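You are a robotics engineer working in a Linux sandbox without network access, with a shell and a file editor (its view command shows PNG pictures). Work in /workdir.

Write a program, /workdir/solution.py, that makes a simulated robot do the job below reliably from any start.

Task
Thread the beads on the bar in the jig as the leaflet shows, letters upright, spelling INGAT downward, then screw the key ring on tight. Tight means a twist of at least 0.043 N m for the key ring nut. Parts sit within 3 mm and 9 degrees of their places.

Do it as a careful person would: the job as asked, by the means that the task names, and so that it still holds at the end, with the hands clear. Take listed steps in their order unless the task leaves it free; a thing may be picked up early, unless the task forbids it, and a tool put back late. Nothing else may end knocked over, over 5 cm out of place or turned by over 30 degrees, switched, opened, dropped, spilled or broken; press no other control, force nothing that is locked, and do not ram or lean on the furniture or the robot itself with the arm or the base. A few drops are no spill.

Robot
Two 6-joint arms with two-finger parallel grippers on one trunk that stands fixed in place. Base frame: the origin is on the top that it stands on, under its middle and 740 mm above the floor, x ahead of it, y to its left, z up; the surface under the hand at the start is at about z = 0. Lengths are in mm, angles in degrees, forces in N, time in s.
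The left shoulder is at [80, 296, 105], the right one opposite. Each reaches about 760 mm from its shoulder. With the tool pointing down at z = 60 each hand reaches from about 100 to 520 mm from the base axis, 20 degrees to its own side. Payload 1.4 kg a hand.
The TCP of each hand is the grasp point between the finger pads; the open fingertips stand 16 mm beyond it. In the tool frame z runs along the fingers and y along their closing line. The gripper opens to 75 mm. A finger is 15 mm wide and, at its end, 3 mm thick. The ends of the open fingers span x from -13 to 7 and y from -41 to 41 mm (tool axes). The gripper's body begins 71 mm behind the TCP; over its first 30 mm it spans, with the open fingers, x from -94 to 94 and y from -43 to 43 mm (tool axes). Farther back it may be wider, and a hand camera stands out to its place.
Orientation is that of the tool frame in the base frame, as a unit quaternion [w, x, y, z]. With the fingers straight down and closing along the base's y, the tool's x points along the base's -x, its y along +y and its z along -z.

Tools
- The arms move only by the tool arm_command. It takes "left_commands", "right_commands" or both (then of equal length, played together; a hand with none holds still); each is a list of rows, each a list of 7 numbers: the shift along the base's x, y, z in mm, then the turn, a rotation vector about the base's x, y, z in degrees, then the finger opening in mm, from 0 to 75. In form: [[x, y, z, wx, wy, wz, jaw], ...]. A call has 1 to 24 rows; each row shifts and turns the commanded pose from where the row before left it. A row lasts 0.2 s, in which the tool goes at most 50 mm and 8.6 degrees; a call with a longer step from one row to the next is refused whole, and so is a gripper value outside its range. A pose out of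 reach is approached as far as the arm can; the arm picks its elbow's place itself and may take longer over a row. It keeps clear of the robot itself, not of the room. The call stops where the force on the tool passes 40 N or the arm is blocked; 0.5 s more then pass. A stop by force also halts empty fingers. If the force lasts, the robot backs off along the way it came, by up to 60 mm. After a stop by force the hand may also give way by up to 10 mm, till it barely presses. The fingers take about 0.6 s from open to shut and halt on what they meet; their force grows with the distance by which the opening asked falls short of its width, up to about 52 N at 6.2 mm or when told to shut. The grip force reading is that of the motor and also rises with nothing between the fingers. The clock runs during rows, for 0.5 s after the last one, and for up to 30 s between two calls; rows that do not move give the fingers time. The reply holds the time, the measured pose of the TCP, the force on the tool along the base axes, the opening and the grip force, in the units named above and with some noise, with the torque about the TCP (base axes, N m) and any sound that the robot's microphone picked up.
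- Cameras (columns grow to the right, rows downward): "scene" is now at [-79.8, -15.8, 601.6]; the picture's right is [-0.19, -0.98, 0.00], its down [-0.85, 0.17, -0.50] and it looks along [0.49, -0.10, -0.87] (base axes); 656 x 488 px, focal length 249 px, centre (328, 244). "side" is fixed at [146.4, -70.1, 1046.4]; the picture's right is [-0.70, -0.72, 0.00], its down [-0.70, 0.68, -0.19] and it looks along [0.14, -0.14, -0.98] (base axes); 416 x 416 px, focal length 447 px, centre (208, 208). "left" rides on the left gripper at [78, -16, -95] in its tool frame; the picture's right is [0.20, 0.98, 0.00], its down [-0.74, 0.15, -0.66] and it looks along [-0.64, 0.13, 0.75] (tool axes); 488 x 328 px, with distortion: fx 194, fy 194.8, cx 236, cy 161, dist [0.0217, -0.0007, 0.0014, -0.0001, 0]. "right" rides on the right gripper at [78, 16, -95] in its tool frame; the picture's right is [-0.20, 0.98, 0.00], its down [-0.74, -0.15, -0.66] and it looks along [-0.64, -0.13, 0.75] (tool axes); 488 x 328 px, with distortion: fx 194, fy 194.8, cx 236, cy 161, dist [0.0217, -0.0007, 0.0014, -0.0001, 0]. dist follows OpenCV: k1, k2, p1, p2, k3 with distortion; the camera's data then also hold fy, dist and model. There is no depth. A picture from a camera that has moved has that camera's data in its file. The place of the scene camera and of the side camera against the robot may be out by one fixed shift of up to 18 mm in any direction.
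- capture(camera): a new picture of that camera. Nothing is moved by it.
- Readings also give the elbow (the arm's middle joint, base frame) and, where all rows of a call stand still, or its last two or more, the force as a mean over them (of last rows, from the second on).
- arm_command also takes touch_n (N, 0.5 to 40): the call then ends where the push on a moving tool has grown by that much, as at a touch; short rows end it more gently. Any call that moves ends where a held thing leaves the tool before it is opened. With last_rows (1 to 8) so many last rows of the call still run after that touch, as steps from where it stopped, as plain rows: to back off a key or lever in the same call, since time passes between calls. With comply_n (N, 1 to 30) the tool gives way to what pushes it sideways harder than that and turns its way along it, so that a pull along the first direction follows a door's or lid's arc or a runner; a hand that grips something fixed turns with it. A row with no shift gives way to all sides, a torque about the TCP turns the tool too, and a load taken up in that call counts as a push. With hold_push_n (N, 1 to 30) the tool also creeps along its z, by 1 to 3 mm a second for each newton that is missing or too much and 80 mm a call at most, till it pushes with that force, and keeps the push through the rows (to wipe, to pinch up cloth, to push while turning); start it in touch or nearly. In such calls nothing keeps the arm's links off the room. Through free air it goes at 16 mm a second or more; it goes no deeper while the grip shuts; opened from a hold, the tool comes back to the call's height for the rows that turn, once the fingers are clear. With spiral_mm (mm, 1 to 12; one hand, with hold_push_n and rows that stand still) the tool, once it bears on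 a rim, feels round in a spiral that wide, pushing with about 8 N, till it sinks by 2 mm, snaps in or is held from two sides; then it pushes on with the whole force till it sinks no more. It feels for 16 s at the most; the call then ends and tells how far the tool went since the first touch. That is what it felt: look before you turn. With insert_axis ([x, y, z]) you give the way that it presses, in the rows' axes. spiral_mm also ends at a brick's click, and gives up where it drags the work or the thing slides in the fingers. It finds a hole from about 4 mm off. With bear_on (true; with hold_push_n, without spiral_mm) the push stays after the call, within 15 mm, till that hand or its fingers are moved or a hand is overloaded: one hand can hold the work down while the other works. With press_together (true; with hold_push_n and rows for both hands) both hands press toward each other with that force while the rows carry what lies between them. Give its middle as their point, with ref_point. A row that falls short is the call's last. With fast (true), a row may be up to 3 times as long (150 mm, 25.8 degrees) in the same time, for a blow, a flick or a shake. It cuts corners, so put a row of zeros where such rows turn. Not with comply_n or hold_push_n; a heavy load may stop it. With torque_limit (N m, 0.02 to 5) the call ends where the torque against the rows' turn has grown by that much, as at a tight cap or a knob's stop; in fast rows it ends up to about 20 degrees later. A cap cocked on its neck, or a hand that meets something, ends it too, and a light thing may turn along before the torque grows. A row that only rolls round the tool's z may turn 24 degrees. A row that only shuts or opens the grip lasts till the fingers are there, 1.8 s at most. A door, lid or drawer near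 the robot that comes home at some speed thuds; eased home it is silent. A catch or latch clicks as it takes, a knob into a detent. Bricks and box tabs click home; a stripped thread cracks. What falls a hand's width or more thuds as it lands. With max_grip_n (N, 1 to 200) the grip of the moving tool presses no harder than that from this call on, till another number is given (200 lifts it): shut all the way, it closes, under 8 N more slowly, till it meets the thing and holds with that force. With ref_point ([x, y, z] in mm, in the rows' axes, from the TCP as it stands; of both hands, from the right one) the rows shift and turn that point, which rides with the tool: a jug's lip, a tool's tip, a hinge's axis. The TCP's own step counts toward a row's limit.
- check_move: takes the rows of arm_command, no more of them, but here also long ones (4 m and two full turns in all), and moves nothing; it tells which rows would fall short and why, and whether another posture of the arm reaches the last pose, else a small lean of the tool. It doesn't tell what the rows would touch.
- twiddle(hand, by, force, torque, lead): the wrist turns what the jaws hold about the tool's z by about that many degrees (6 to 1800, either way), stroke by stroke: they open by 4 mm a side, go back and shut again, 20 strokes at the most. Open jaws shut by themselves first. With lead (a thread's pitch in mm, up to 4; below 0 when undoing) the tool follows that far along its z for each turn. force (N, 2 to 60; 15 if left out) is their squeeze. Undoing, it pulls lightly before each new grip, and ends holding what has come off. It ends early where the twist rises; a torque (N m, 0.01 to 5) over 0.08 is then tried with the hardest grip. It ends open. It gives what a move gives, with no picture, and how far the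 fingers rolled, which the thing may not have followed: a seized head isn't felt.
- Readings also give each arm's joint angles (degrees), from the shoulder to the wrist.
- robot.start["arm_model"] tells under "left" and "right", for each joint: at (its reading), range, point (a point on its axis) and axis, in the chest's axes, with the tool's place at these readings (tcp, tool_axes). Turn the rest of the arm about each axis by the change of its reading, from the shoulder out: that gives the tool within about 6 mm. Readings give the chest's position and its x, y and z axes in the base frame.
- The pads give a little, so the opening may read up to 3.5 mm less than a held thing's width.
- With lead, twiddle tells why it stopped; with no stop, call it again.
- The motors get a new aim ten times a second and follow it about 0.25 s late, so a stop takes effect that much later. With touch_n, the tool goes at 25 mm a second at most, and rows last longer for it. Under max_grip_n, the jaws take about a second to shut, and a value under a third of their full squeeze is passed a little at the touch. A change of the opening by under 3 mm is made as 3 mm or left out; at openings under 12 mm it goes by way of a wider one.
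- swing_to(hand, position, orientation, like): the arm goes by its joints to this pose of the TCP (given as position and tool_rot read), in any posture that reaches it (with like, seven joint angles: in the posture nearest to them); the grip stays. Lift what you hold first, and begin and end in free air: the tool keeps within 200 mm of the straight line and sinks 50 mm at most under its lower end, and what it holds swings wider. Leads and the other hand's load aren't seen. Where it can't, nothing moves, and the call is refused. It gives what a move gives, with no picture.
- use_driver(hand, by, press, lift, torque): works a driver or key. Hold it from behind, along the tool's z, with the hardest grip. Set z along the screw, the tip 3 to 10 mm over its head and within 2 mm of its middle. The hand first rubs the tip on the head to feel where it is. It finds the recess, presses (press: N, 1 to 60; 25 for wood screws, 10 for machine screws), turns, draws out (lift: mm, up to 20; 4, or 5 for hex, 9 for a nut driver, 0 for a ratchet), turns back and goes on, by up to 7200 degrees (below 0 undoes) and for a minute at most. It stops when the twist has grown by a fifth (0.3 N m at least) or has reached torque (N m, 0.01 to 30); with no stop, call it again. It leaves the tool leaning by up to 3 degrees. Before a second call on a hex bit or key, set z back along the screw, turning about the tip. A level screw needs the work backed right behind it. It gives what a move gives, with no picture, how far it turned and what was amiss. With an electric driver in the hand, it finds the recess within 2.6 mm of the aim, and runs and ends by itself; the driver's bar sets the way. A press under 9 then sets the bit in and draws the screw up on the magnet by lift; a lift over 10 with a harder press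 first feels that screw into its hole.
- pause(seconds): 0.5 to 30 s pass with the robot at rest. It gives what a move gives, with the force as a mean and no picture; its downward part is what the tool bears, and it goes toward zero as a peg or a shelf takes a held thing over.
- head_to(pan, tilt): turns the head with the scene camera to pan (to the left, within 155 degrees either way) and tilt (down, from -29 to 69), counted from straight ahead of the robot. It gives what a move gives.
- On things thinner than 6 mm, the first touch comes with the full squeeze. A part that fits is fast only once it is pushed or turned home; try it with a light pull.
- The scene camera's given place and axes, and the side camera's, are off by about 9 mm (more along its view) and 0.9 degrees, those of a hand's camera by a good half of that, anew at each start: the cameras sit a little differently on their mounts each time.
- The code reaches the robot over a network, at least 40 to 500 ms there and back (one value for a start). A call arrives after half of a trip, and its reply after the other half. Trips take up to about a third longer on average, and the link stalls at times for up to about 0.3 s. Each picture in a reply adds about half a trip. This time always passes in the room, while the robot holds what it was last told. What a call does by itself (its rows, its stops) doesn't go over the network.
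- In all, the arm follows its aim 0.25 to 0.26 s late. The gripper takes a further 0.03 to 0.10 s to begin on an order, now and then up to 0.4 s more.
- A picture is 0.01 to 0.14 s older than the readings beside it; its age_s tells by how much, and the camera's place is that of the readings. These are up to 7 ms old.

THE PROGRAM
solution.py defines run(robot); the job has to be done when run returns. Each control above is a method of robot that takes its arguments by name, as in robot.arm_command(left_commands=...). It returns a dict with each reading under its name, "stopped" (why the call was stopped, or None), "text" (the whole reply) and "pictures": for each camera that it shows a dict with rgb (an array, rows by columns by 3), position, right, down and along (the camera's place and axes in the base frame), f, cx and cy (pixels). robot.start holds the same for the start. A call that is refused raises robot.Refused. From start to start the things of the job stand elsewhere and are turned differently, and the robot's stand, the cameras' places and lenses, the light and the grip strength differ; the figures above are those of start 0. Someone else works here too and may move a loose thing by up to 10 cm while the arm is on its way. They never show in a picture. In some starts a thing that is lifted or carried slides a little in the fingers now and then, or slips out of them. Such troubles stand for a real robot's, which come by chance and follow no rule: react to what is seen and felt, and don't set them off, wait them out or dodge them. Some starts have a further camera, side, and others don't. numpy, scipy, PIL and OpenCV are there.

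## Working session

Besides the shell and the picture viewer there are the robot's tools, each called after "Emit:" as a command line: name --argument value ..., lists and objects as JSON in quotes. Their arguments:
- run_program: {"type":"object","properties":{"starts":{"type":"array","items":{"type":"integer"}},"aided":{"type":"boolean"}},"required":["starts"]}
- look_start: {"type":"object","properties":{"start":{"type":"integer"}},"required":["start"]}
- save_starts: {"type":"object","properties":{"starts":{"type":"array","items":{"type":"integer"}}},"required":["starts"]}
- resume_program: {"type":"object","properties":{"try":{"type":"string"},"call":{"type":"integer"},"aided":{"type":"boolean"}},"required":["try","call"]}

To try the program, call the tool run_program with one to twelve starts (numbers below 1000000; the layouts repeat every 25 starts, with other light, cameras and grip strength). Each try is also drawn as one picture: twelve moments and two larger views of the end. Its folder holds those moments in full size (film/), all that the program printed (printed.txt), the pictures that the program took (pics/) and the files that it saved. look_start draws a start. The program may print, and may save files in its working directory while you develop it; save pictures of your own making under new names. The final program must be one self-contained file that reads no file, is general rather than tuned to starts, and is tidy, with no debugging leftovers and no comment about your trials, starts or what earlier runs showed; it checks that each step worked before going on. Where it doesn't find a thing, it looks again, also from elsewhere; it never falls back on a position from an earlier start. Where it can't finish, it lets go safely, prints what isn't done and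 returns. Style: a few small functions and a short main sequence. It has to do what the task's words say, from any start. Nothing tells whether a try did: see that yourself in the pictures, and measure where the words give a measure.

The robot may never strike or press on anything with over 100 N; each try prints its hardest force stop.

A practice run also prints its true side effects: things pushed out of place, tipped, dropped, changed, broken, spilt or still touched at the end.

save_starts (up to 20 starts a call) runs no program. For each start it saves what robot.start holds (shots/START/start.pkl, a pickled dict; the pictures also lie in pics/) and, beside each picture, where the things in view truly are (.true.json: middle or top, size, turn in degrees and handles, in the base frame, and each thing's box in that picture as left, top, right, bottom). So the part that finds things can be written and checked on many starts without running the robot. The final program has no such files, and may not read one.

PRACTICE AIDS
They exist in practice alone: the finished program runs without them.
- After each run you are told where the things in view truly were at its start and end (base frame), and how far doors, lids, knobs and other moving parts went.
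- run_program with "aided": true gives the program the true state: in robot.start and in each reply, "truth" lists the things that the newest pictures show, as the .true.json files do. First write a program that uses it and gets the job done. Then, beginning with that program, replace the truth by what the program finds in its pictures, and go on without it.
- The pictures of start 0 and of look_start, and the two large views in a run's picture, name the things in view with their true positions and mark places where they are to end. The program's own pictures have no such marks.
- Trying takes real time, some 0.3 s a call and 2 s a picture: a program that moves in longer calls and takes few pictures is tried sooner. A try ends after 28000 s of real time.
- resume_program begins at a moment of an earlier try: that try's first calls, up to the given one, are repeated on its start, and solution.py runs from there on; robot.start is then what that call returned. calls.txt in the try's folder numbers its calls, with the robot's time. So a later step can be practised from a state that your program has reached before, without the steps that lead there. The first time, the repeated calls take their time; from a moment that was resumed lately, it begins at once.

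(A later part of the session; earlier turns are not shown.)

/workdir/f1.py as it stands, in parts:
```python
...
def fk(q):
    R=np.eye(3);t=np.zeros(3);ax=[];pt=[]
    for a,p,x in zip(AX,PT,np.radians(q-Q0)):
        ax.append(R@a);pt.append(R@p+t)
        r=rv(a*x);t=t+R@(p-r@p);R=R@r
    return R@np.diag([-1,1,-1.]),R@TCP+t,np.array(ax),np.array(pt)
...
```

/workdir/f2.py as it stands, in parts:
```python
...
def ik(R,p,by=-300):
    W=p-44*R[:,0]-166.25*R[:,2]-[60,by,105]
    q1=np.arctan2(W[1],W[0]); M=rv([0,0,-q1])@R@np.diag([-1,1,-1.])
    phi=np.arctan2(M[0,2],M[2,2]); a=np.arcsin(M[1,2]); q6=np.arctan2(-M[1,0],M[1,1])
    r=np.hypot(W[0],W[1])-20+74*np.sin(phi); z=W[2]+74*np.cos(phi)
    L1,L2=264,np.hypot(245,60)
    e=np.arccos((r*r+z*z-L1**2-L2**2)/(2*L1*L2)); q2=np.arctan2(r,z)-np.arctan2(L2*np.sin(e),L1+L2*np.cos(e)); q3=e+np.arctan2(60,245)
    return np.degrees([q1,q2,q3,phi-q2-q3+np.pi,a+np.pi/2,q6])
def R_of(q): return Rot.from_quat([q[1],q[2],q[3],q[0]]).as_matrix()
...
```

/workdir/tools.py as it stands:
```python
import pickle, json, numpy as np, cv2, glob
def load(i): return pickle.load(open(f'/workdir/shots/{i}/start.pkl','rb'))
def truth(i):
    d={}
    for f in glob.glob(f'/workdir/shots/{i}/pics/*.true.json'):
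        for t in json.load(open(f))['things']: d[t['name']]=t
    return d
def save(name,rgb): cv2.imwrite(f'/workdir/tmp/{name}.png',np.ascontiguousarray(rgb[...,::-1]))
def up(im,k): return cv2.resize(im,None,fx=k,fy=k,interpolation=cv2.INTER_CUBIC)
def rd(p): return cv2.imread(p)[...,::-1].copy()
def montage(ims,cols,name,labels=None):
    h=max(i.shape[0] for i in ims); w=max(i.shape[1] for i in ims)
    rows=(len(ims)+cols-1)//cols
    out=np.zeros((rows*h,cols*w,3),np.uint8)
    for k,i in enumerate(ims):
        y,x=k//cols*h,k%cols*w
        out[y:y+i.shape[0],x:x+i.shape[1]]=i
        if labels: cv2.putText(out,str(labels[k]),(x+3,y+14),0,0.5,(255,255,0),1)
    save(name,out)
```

View /workdir/tmp/a.png

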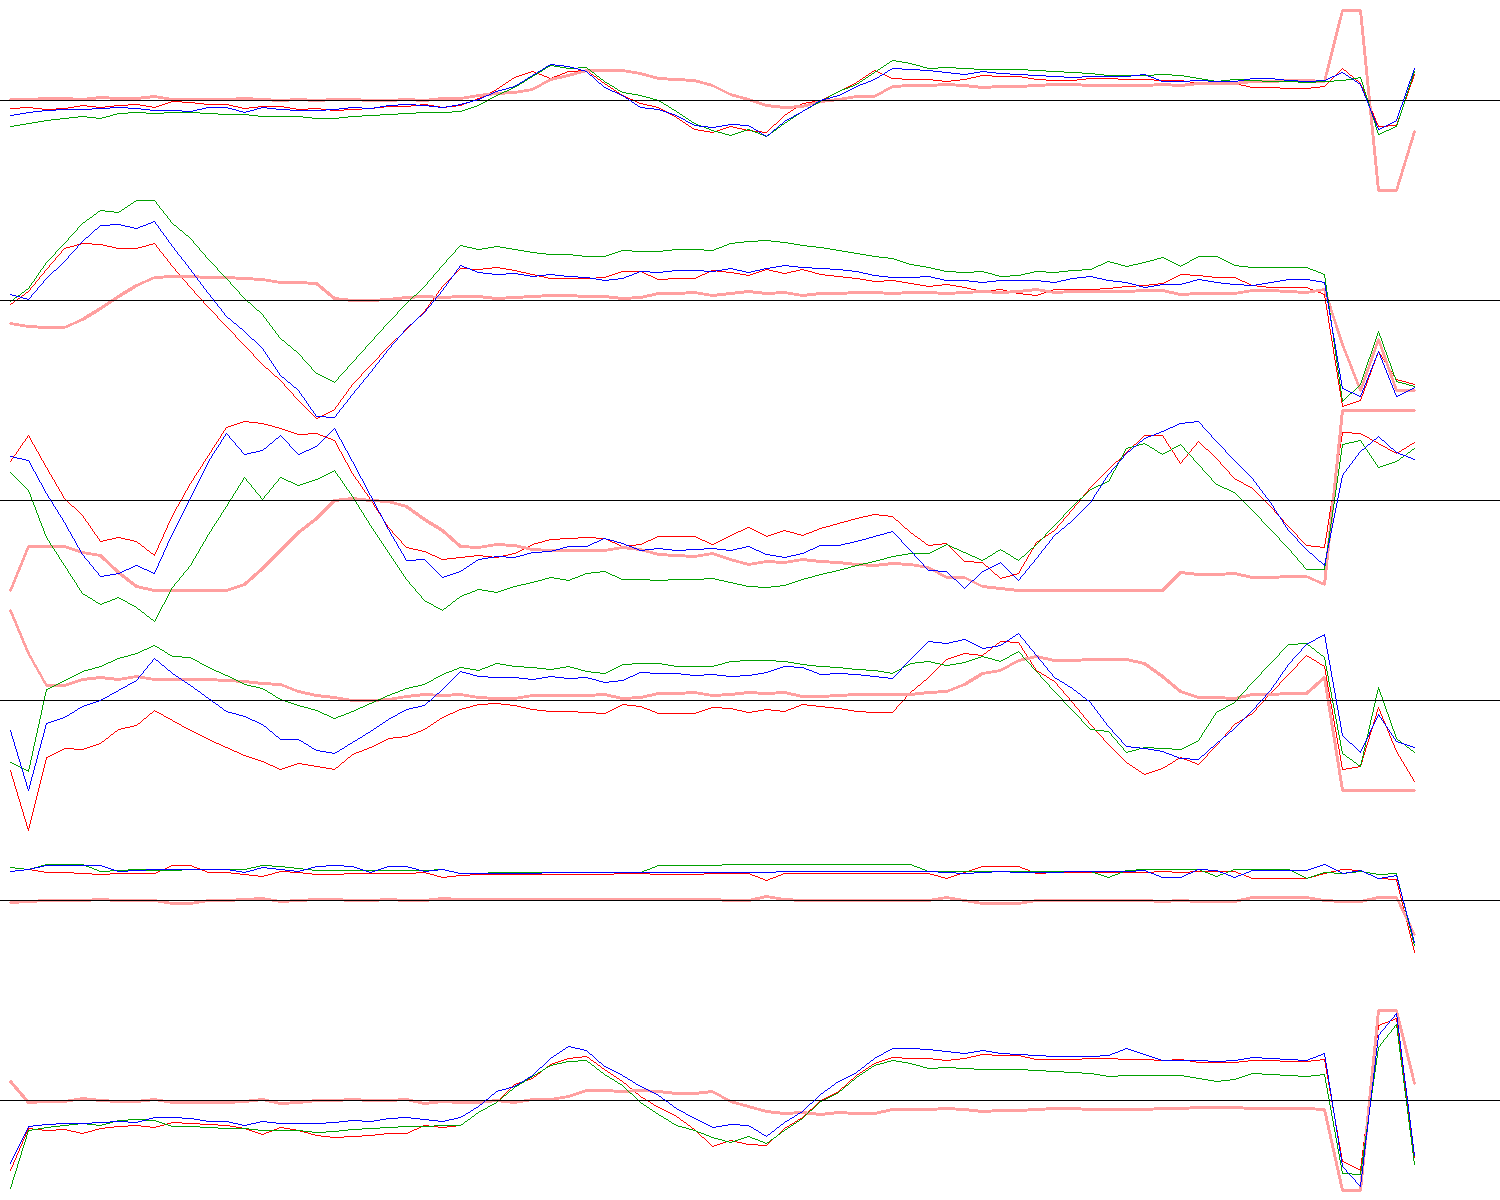

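```bash
cd /workdir; cat > f3.py <<'E'
from f2 import *
for run in ['005_start2','005_start7','005_start9']:
    L=pickle.load(open(f'runs/{run}/log.pkl','rb'))
    p=np.array(L[0][2]['right_position']);R=R_of(L[0][2]['right_tool_rot'])
    E=[];T=[];Jt=[];Wr=[]
    for n,k,r in L:
        if n!='arm_command': continue
        if 'out of reach' in r['text']: break
        for row in k['right_commands']: p=p+row[:3];R=rv(np.radians(row[3:6]))@R
        q=ik(R_of(r['right_tool_rot']),np.array(r['right_position']))
        _,t,ax,pt=fk(q)
        J=np.c_[np.cross(ax,t-pt)/1000,ax]
        w=np.r_[r['right_ft_force'],r['right_torque']]
        E.append(ik(R,p)-q);T.append(J@w);Wr.append(w)
    E=np.array(E);T=np.array(T);Wr=np.array(Wr)
    for j in range(6):
        A=np.c_[E[:,j],np.ones(len(E))];c=np.linalg.lstsq(A,T[:,j],rcond=None)[0]
        print(run,j,c.round(3),'resid Nm',(T[:,j]-A@c).std().round(3),'deg',((T[:,j]-A@c).std()/abs(c[0])).round(2))
    A=np.c_[E,np.ones(len(E))];c=np.linalg.lstsq(A,Wr,rcond=None)[0];print(c.T.round(3),(Wr-A@c).std(0).round(3)) if run.endswith('2') else 0
E
python3 f3.py
```

```text
005_start2 0 [-0.16  0.02] resid Nm 0.161 deg 1.01
005_start2 1 [0.17 0.1 ] resid Nm 0.248 deg 1.47
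005_start2 2 [-0.64  0.17] resid Nm 0.244 deg 0.38
005_start2 3 [0.38 0.31] resid Nm 0.3 deg 0.79
005_start2 4 [ 0.   -0.03] resid Nm 0.079 deg 75.42
005_start2 5 [-0.02  0.01] resid Nm 0.034 deg 1.47
[[-0.09 -1.08  1.27 -0.13 -0.2   0.3  -0.5 ]
 [-0.34  0.09  0.18  0.37 -0.2  -0.31  0.35]
 [-0.06  0.16  0.82  0.01  0.39 -0.07 -0.32]
 [-0.   -0.   -0.01 -0.01  0.03  0.    0.01]
 [-0.    0.    0.01 -0.03 -0.02  0.01  0.01]
 [ 0.   -0.    0.    0.    0.03  0.03 -0.01]] [0.6  0.43 0.58 0.02 0.02 0.02]
005_start7 0 [-0.28 -0.04] resid Nm 0.17 deg 0.61
005_start7 1 [0.17 0.04] resid Nm 0.237 deg 1.38
005_start7 2 [-0.53 -0.09] resid Nm 0.315 deg 0.6
005_start7 3 [0.46 0.06] resid Nm 0.255 deg 0.56
005_start7 4 [-0.1   0.06] resid Nm 0.101 deg 1.02
005_start7 5 [-0.04 -0.01] resid Nm 0.039 deg 1.11
005_start9 0 [-0.13 -0.01] resid Nm 0.18 deg 1.37
005_start9 1 [0.16 0.07] resid Nm 0.22 deg 1.36
005_start9 2 [-0.58  0.01] resid Nm 0.244 deg 0.42
005_start9 3 [0.46 0.07] resid Nm 0.257 deg 0.56
005_start9 4 [-0.02  0.01] resid Nm 0.094 deg 4.27
005_start9 5 [-0.02  0.  ] resid Nm 0.041 deg 1.81
```

```bash
cd /workdir; mkdir -p src; cat > src/00_head.py <<'E'
"""Threads the charm's beads on the bar in the jig and screws the key ring on.

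The grid on the bead board gives each hand picture its true pose. From such pictures the
arms are calibrated, and all places are kept in the board's frame (mm; z = 0 on the table,
y toward the leaflet). A pose is a 4 x 4 matrix.
"""
import itertools

import cv2
import numpy as np
from scipy.optimize import least_squares, minimize
from scipy.spatial.transform import Rotation

X, Y, Z = np.eye(3)
BOARD_HALF, BOARD_TOP = np.array([280.0, 115.0]), 8.0
JIG_HALF, JIG_TOP = np.array([35.0, 25.0]), 30.0
BAR, BAR_TOP = np.array([0.0, -20.0]), 142.0
CUSHION = np.array([220.0, -45.0])
LEAFLET_HALF, LEAFLET_DEPTH, LEAFLET_HEIGHT = 210.0, 96.0, 265.0


class Trouble(Exception):
    """A step did not work out."""


# ---------------------------------------------------------------- geometry

def pose(rot=np.eye(3), at=(0, 0, 0)):
    out = np.eye(4)
    out[:3, :3], out[:3, 3] = rot, at
    return out


def turn(vector):
    """The rotation matrix of a rotation vector in degrees."""
    return cv2.Rodrigues(np.radians(np.asarray(vector, float)))[0]


def turn_of(rot):
    return Rotation.from_matrix(rot).as_rotvec(degrees=True)


def shifted(frame, by):
    return pose(frame[:3, :3], frame[:3, 3] + by)


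def apply(frame, points):
    return np.asarray(points, float) @ frame[:3, :3].T + frame[:3, 3]


def inv(frame):
    return np.linalg.inv(frame)


def span(low, high, step):
    return np.linspace(low, high, int(np.ceil(abs(high - low) / step)) + 1)


def lattice(*axes):
    return np.stack(np.meshgrid(*axes, indexing="ij"), -1).reshape(-1, len(axes)).astype(float)


def outline(half, step):
    """Points along a level rectangle's sides, and their outward normals."""
    points, normals = [], []
    for axis, sign in itertools.product((0, 1), (1, -1)):
        normal, along = sign * np.eye(3)[axis], np.eye(3)[1 - axis]
        for s in span(3 - half[1 - axis], half[1 - axis] - 3, step):
            points.append(normal * half[axis] + along * s)
            normals.append(normal)
    return np.array(points), np.array(normals)


E
cat > src/20_view.py <<'E'
# ---------------------------------------------------------------- pictures

class View:
    """A picture without distortion, and the pose of its camera."""

    def __init__(self, picture):
        self.lens = np.array([[picture["f"], 0, picture["cx"]],
                              [0, picture.get("fy", picture["f"]), picture["cy"]], [0, 0, 1.0]])
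        rgb = picture["rgb"].astype(np.float32)
        if picture.get("dist") is not None:
            maps = cv2.initUndistortRectifyMap(self.lens, np.array(picture["dist"], float), None,
                                               self.lens, rgb.shape[1::-1], cv2.CV_32F)
            rgb = cv2.remap(rgb, *maps, cv2.INTER_CUBIC, borderMode=cv2.BORDER_REPLICATE)
        self.rgb = np.clip(rgb, 0, 255)
        self.grey = np.log(self.rgb.mean(2) + 8)
        axes = np.array([picture["right"], picture["down"], picture["along"]]).T
        self.pose = pose(Rotation.from_matrix(axes).as_matrix(), picture["position"])

    def pixels(self, points):
        seen = (np.asarray(points, float) - self.pose[:3, 3]) @ self.pose[:3, :3] @ self.lens.T
        return np.where(seen[..., 2:] > 5, seen[..., :2] / np.maximum(seen[..., 2:], 5), -9e3)

    def rays(self, pixels):
        """Directions in the camera's own axes."""
        pixels = np.asarray(pixels, float)
        return np.concatenate([pixels, np.ones_like(pixels[..., :1])], -1) @ inv(self.lens).T

    def on_level(self, pixels, height):
        way = self.rays(pixels) @ self.pose[:3, :3].T
        return self.pose[:3, 3] + way * (height - self.pose[2, 3]) / np.minimum(way[..., 2:], -1e-3)

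    def sample(self, image, points):
        """The values of an image at points in space; NaN outside of the picture."""
        where = self.pixels(points).astype(np.float32)
        flat = np.resize(where.reshape(-1, 2), (-(-where.size // 2000), 1000, 2))
        values = cv2.remap(image, flat, None, cv2.INTER_LINEAR, borderValue=(np.nan,) * 4)
        return values.reshape(-1, *image.shape[2:])[:where.size // 2].reshape(
            where.shape[:-1] + image.shape[2:])


def board_match(view, frames):
    """How well the edges of board and jig show, for each of some poses of the board."""
    def grey(points):
        return view.sample(view.grey, points @ frames[:, :3, :3].transpose(0, 2, 1)
                           + frames[:, None, :3, 3])

    edge, out = outline(BOARD_HALF, 5)
    around = np.fmax(grey(edge + 4 * out + BOARD_TOP * Z), grey(edge + 4 * out))
    score = np.nansum(np.clip(around - grey(edge - 4 * out + BOARD_TOP * Z), 0, 0.6), 1)
    edge, out = outline(JIG_HALF, 2.5)
    edge = edge + [*BAR, JIG_TOP]
    return score + np.nansum(np.clip(grey(edge - 4 * out) - grey(edge + 4 * out), 0, 0.6), 1)


def find_board(view):
    """The board's pose in the frame of the scene view, and how well it shows there."""
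    step = 5.0
    xs, ys = span(-200, 900, step), span(-800, 800, step)
    top = view.sample(view.grey, lattice(xs, ys, [BOARD_TOP]).reshape(len(xs), len(ys), 3))
    middle = np.nanmean(np.nanpercentile(top, [15, 85]))
    bright = np.nan_to_num(np.clip((top - middle) / 0.3, -1, 1))
    cells = lattice(*[span(-340, 340, step)] * 2, [0])
    best = (-np.inf,)
    for yaw in range(0, 180, 3):
        gap = (np.abs(cells @ turn(Z * yaw))[:, :2] - BOARD_HALF).max(1)
        kernel = 1.0 * ((gap > 0) & (gap < 25)) - 0.4 * (gap < 0)
        match = cv2.filter2D(bright, -1, kernel.reshape(137, 137), borderType=cv2.BORDER_CONSTANT)
        i, j = np.unravel_index(match.argmax(), match.shape)
        best = max(best, (match[i, j], xs[i], ys[j], yaw))
    _, x, y, yaw = best
    yaw += 180 * (turn(Z * yaw)[:2, 1] @ [x, y] < 0)
    found = np.array([x, y, 0, yaw])
    for reach in (12, 6, 3, 1.5):
        tries = found + lattice(*[np.linspace(-reach, reach, 5)] * 3, np.linspace(-1, 1, 5) * reach / 5)
        score = board_match(view, np.array([pose(turn(Z * t[3]), t[:3]) for t in tries]))
        found = tries[np.argsort(score)[-5:]].mean(0)
    return pose(turn(Z * found[3]), found[:3]), score.max()


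def find_leaflet(view):
    """The pose of the middle of the leaflet's front edge; the view is in the board's frame."""
    blue = np.log(view.rgb[..., 2] + 8) - np.log(view.rgb[..., 0] + 8)
    up = np.array([0, LEAFLET_DEPTH, LEAFLET_HEIGHT])
    way = up / np.linalg.norm(up)
    foot = np.outer(span(-200, 200, 8), X)
    side = np.outer(span(0.05, 0.95, 0.03), up)
    edge = np.vstack([foot, foot + up, side + LEAFLET_HALF * X, side - LEAFLET_HALF * X])
    out = np.repeat([-way, way, X, -X], [len(foot), len(foot), len(side), len(side)], 0)

    def match(tries):
        rots = np.array([turn(Z * t[2]).T for t in tries])
        inner, outer = ((edge + s * out) @ rots + (tries * [1, 1, 0])[:, None] for s in (-4, 4))
        paper = view.sample(blue, inner) - view.sample(blue, outer)
        light = view.sample(view.grey, inner) - view.sample(view.grey, outer)
        return np.nansum(np.clip(paper, 0, 0.2) + np.clip(light, 0, 0.15), 1)

    tries = lattice(span(-200, 200, 8), span(125, 260, 5), span(-15, 15, 1.5))
    found = tries[np.concatenate([match(part) for part in np.array_split(tries, 20)]).argmax()]
    tries = found + lattice(span(-8, 8, 2), span(-5, 5, 1), span(-1.5, 1.5, 0.5))
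    x, y, yaw = tries[np.argsort(match(tries))[-10:]].mean(0)
    return pose(turn(Z * yaw), (x, y, 0))


def grid_points(view):
    """Points on thin bright lines: their pixels, the lines' normals, strength and ground."""
    smooth = cv2.GaussianBlur(view.grey, (0, 0), 1.1)
    gx, gy, xx, yy, xy = (cv2.Sobel(smooth, -1, a, b, scale=(a + b) / 8)
                          for a, b in ((1, 0), (0, 1), (2, 0), (0, 2), (1, 1)))
    spread = np.hypot((xx - yy) / 2, xy)
    strength = spread - (xx + yy) / 2
    angle = np.arctan2(-2 * xy, yy - xx) / 2
    normal = np.dstack([np.cos(angle), np.sin(angle)])
    offset = (gx * normal[..., 0] + gy * normal[..., 1]) / np.maximum(strength, 1e-6)
    ground = cv2.medianBlur(view.grey, 5)
    flat = cv2.morphologyEx(ground, cv2.MORPH_GRADIENT, np.ones((7, 7), np.uint8)) < 0.35
    good = flat & (abs(offset) < 0.55) & (strength > 0.005) & (spread > 0.3 * strength)
    good[:3] = good[255:] = good[:, :3] = good[:, -3:] = False
    pixels = np.argwhere(good)[:, ::-1] + offset[good, None] * normal[good]
    return pixels, normal[good], strength[good], ground[good]


class GridFit:
    """Fits a view's pose to the board's 10 mm grid, from one patch outward."""
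    ORIGIN = np.array([0.0, 5.0, BOARD_TOP])

    def __init__(self, view):
        pixels, normal, strength, ground = grid_points(view)
        self.start = shifted(view.pose, -self.ORIGIN)
        rays, places = view.rays(pixels), view.on_level(pixels, BOARD_TOP)
        across = np.c_[normal, -(normal * rays[:, :2]).sum(1)] @ view.pose[:3, :3].T
        slant = np.arctan2(abs(across[:, 1]), abs(across[:, 0])) - np.pi / 4
        depth = (places - view.pose[:3, 3]) @ view.pose[:3, 2]
        good = ((abs(places[:, :2]) < BOARD_HALF + 12).all(1) & (abs(slant) > 0.35)
                & (depth ** 2 < 3 * view.lens[0, 0] * self.start[2, 3]))
        if good.sum() < 200:
            raise Trouble("no grid in view")
        good &= ground < np.percentile(ground[good], 30) + 0.5
        good &= strength >= np.sort(strength[good])[-3000:][0]
        self.rays, self.places = rays[good], (places[good] - self.ORIGIN)[:, :2]
        self.axis = (slant[good] > 0).astype(int)
        self.weight = np.minimum(strength[good] / np.percentile(strength[good], 75), 1) ** 2

    def step(self, camera, weight, scale, lines=None):
        way, index = self.rays @ camera[:3, :3].T, (np.arange(len(self.axis)), self.axis)
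        reach = -way * camera[2, 3] / way[:, 2:]
        place = (reach + camera[:3, 3])[index]
        self.miss = (place + 5) % 10 - 5 if lines is None else place - lines
        slope = np.eye(3)[self.axis]
        slope[:, 2] = -way[index] / way[:, 2]
        jac = np.c_[np.radians(np.cross(reach, slope)), slope]
        weighted = jac.T * weight / (1 + (self.miss / scale) ** 2) ** 2
        self.firmness = weighted @ jac + np.diag([0.03] * 3 + [0.001] * 3)
        change = -np.linalg.solve(self.firmness, weighted @ self.miss)
        return pose(turn(change[:3]) @ camera[:3, :3], camera[:3, 3] + change[3:])

    def grow(self, seed):
        far = np.linalg.norm(self.places - seed, axis=1)
        lines, weight = np.zeros(len(far)), self.weight * (far < 30)
        for axis in (0, 1):
            some = (self.axis == axis) & (far < 30)
            waves = lattice(*[np.linspace(-0.024, 0.024, 17)] * 2) + np.eye(2)[axis] / 10
            phases = waves @ (self.places[some] - seed).T
            sums = np.exp(2j * np.pi * phases) @ self.weight[some]
            count = phases[abs(sums).argmax()] - np.angle(sums[abs(sums).argmax()]) / 2 / np.pi
            lines[some] = 10 * (np.round(count) + np.round(seed[axis] / 10))
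            weight[some] *= abs(count - np.round(count)) < 0.2
        camera = self.start
        for scale in (100, 100, 2):
            camera = self.step(camera, weight, scale, lines)
        for radius, scale in itertools.product((35, 45, 60, 80, 110, 150, 220, 600, 600), (1.5, 0.8)):
            camera = self.step(camera, self.weight * (far < radius), scale)
        hits = np.bincount(self.axis, self.weight * np.cos(self.miss * np.pi / 5), 2)
        return camera, (hits / (np.bincount(self.axis, self.weight, 2) + 10)).min()

    def solve(self):
        """The camera's pose, but for whole cells of the grid."""
        seeds = self.places[::max(1, len(self.places) // 60)]
        near = np.linalg.norm(self.places - seeds[:, None], axis=2) < 30
        rich = np.minimum(near @ (self.weight * self.axis), near @ (self.weight * (1 - self.axis)))
        for _ in range(4):
            seed = seeds[rich.argmax()]
            rich[np.linalg.norm(seeds - seed, axis=1) < 30] = -1
            camera, score = self.grow(seed)
            if score > 0.75:
                cells = np.round((camera - self.start)[:2, 3] / 10)
                return shifted(camera, self.ORIGIN - [*cells * 10, 0])
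        raise Trouble("the grid does not fit")


def fix_on_grid(view, cells):
    """Sets the view's true pose, within so many cells of the present one.

    Gives the matrix that weighs an error of this pose (turn in degrees, shift in mm).
    """
    fit = GridFit(view)
    guess, view.pose = view.pose, fit.solve()
    if cells:
        shifts = lattice(*[span(-cells, cells, 1) * 10] * 2, [0])
        score = board_match(view, np.array([pose(at=-s) for s in shifts]))
        if score.max() - np.sort(score)[-2] < 3:
            view.pose = guess
            raise Trouble("no clear edge of the board in view")
        view.pose = shifted(view.pose, shifts[score.argmax()])
    return np.linalg.cholesky(inv(inv(fit.firmness) + np.diag([0.1] * 3 + [0.3] * 3) ** 2)).T


E
cat > mk.sh <<'E'
#!/bin/bash
cd /workdir; cat src/*.py > lib.py
if [ -n "$1" ]; then cat lib.py dev/harness.py dev/$1.py > solution.py; fi
E
chmod +x mk.sh; ./mk.sh
cat > t1.py <<'E'
from tools import *
from lib import *
import os,time
np.set_printoptions(precision=1,suppress=True,linewidth=150)
ids=sorted(int(x) for x in os.listdir('shots') if os.path.exists(f'shots/{x}/start.pkl'))
ims=[]
for i in ids:
    s=load(i);T=truth(i);b=T['bead board'];l=T['bead charm leaflet']
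    v=View(s['pictures']['scene']);t0=time.time()
    B,sc=find_board(v)
    Bt=pose(turn(Z*b['yaw']),[*b['centre'][:2],0])
    v.pose=inv(B)@v.pose
    t1=time.time();Lf=find_leaflet(v)
    Lt=inv(Bt)@pose(turn(Z*l['yaw']),[*l['centre'][:2],0])@pose(at=[0,-96.5,0])
    print(i,B[:3,3]-Bt[:3,3],turn_of((inv(Bt)@B)[:3,:3])[2].round(1),round(sc),'leaf',Lt[:2,3],Lf[:2,3]-Lt[:2,3],turn_of((inv(Lt)@Lf)[:3,:3])[2].round(1),round(t1-t0,1),round(time.time()-t1,1))
    im=s['pictures']['scene']['rgb'].copy()
    cv2.polylines(im,[v.pixels(apply(Lf,[[-210,0,0],[210,0,0],[210,96,265],[-210,96,265]])).astype(np.int32)],True,(255,0,0))
    cv2.polylines(im,[v.pixels([[-280,-115,8],[280,-115,8],[280,115,8],[-280,115,8]]).astype(np.int32)],True,(0,255,0))
    a=np.linspace(0,6.3,30)
    cv2.polylines(im,[v.pixels(apply(inv(Bt),np.c_[45*np.cos(a),45*np.sin(a),0*a])).astype(np.int32)],True,(0,255,255))
    ims.append(im)
montage([ims[k] for k in (1,3,11,12,13,15)],3,'a')
E
python3 t1.py
```

```text
0 [ -7.1 -12.1   4. ] 0.1 228 leaf [ 52.4 173. ] [-17.    0.3] 0.3 0.5 1.2
1 [-13.7  -6.    0.6] -0.7 238 leaf [-66.1 181.6] [ 1.1 -0.1] -0.8 0.4 1.2
2 [ 6.4 -4.6  2.4] -0.4 232 leaf [ 26.9 155.2] [-9.9  1.8] -0.2 0.4 1.2
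3 [ 7.   6.8 14.1] -0.1 240 leaf [-15.2 181.6] [-1.8  4.8] -1.1 0.5 1.2
4 [-5.2 -0.   5. ] 0.1 230 leaf [-67.1 176.1] [3.9 2.8] -0.2 0.5 1.1
5 [ 1.2  0.2 -0.2] -1.0 235 leaf [ 21.7 157.9] [-5.7  6.2] -1.2 0.4 1.1
6 [6.5 2.1 1.2] 0.7 229 leaf [-59.  170.1] [-5.4  2.1] -0.6 0.4 1.1
7 [11.9  1.9  3.9] -0.9 226 leaf [-23.3 177.2] [-7.3  5.9] 0.7 0.4 1.1
8 [ 7.9  0.2 -0.2] 0.2 230 leaf [-27.9 157.6] [-7.5  1.7] -0.7 0.4 1.1
9 [14.3  1.6  6. ] 0.8 233 leaf [ 46.5 175.8] [-14.1   2.6] -0.6 0.4 1.1
10 [ 3.7 -6.3 13.1] -0.5 239 leaf [ 50.4 148.2] [-9.   2.9] 1.1 0.4 1.1
12 [ 7.4 -6.6  0.9] -0.6 210 leaf [-85.3 163.5] [1.3 3.4] 0.4 0.4 1.1
13 [ -1.1  21.9 -11.7] 0.4 230 leaf [109.3 167.3] [-13.5   3.8] 0.3 0.5 1.0
14 [ 0.6  6.9 17.2] 0.4 237 leaf [ -8.8 160.9] [-5.   1.4] 0.3 0.4 1.1
15 [ -3.1 -16.2   3.3] -0.5 238 leaf [ 52.8 146.1] [-11.2   1.3] 0.2 0.4 1.0
16 [-11.9  -8.2  15.8] -0.4 234 leaf [-61.3 181.9] [0.9 2.4] -0.5 0.4 1.0
17 [-7.2  6.4 17.1] -0.1 235 leaf [ 32.3 190.6] [-8.7  4.8] -0.1 0.4 0.9
19 [ 0.   6.2 -6.9] -0.6 239 leaf [ 32.1 189.9] [-8.7  4.1] -0.2 0.4 0.9
20 [ 8.6  3.  16.4] 0.2 231 leaf [ 52.9 180.8] [-7.7  2.8] 0.7 0.4 0.9
21 [11.5  1.  -8.8] -1.0 231 leaf [-39.5 147.6] [-10.1   0.8] 0.3 0.4 0.9
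22 [11.2  9.7  1.1] 0.7 235 leaf [-10.1 182.9] [-5.5  6.3] 0.0 0.4 0.9
23 [  2.1 -11.   -2.7] 0.7 231 leaf [ 14.7 182.2] [-9.9  0.4] 0.6 0.4 0.9
24 [ 6.2 -0.5  5.2] -0.6 233 leaf [ 16.9 167.4] [-9.9  3.2] -0.4 0.4 0.9
25 [-3.4  9.2  7.7] -0.0 218 leaf [ 52.4 173. ] [-9.4  0.8] 0.3 0.4 1.1
26 [-7.8 12.   4.7] -0.1 239 leaf [-66.1 181.6] [1.7 0.4] -0.6 0.4 1.0
36 [ 8.6 -0.8 20.7] -0.2 234 leaf [ 34.3 169.6] [-11.7   5.7] 0.3 0.4 1.0
```

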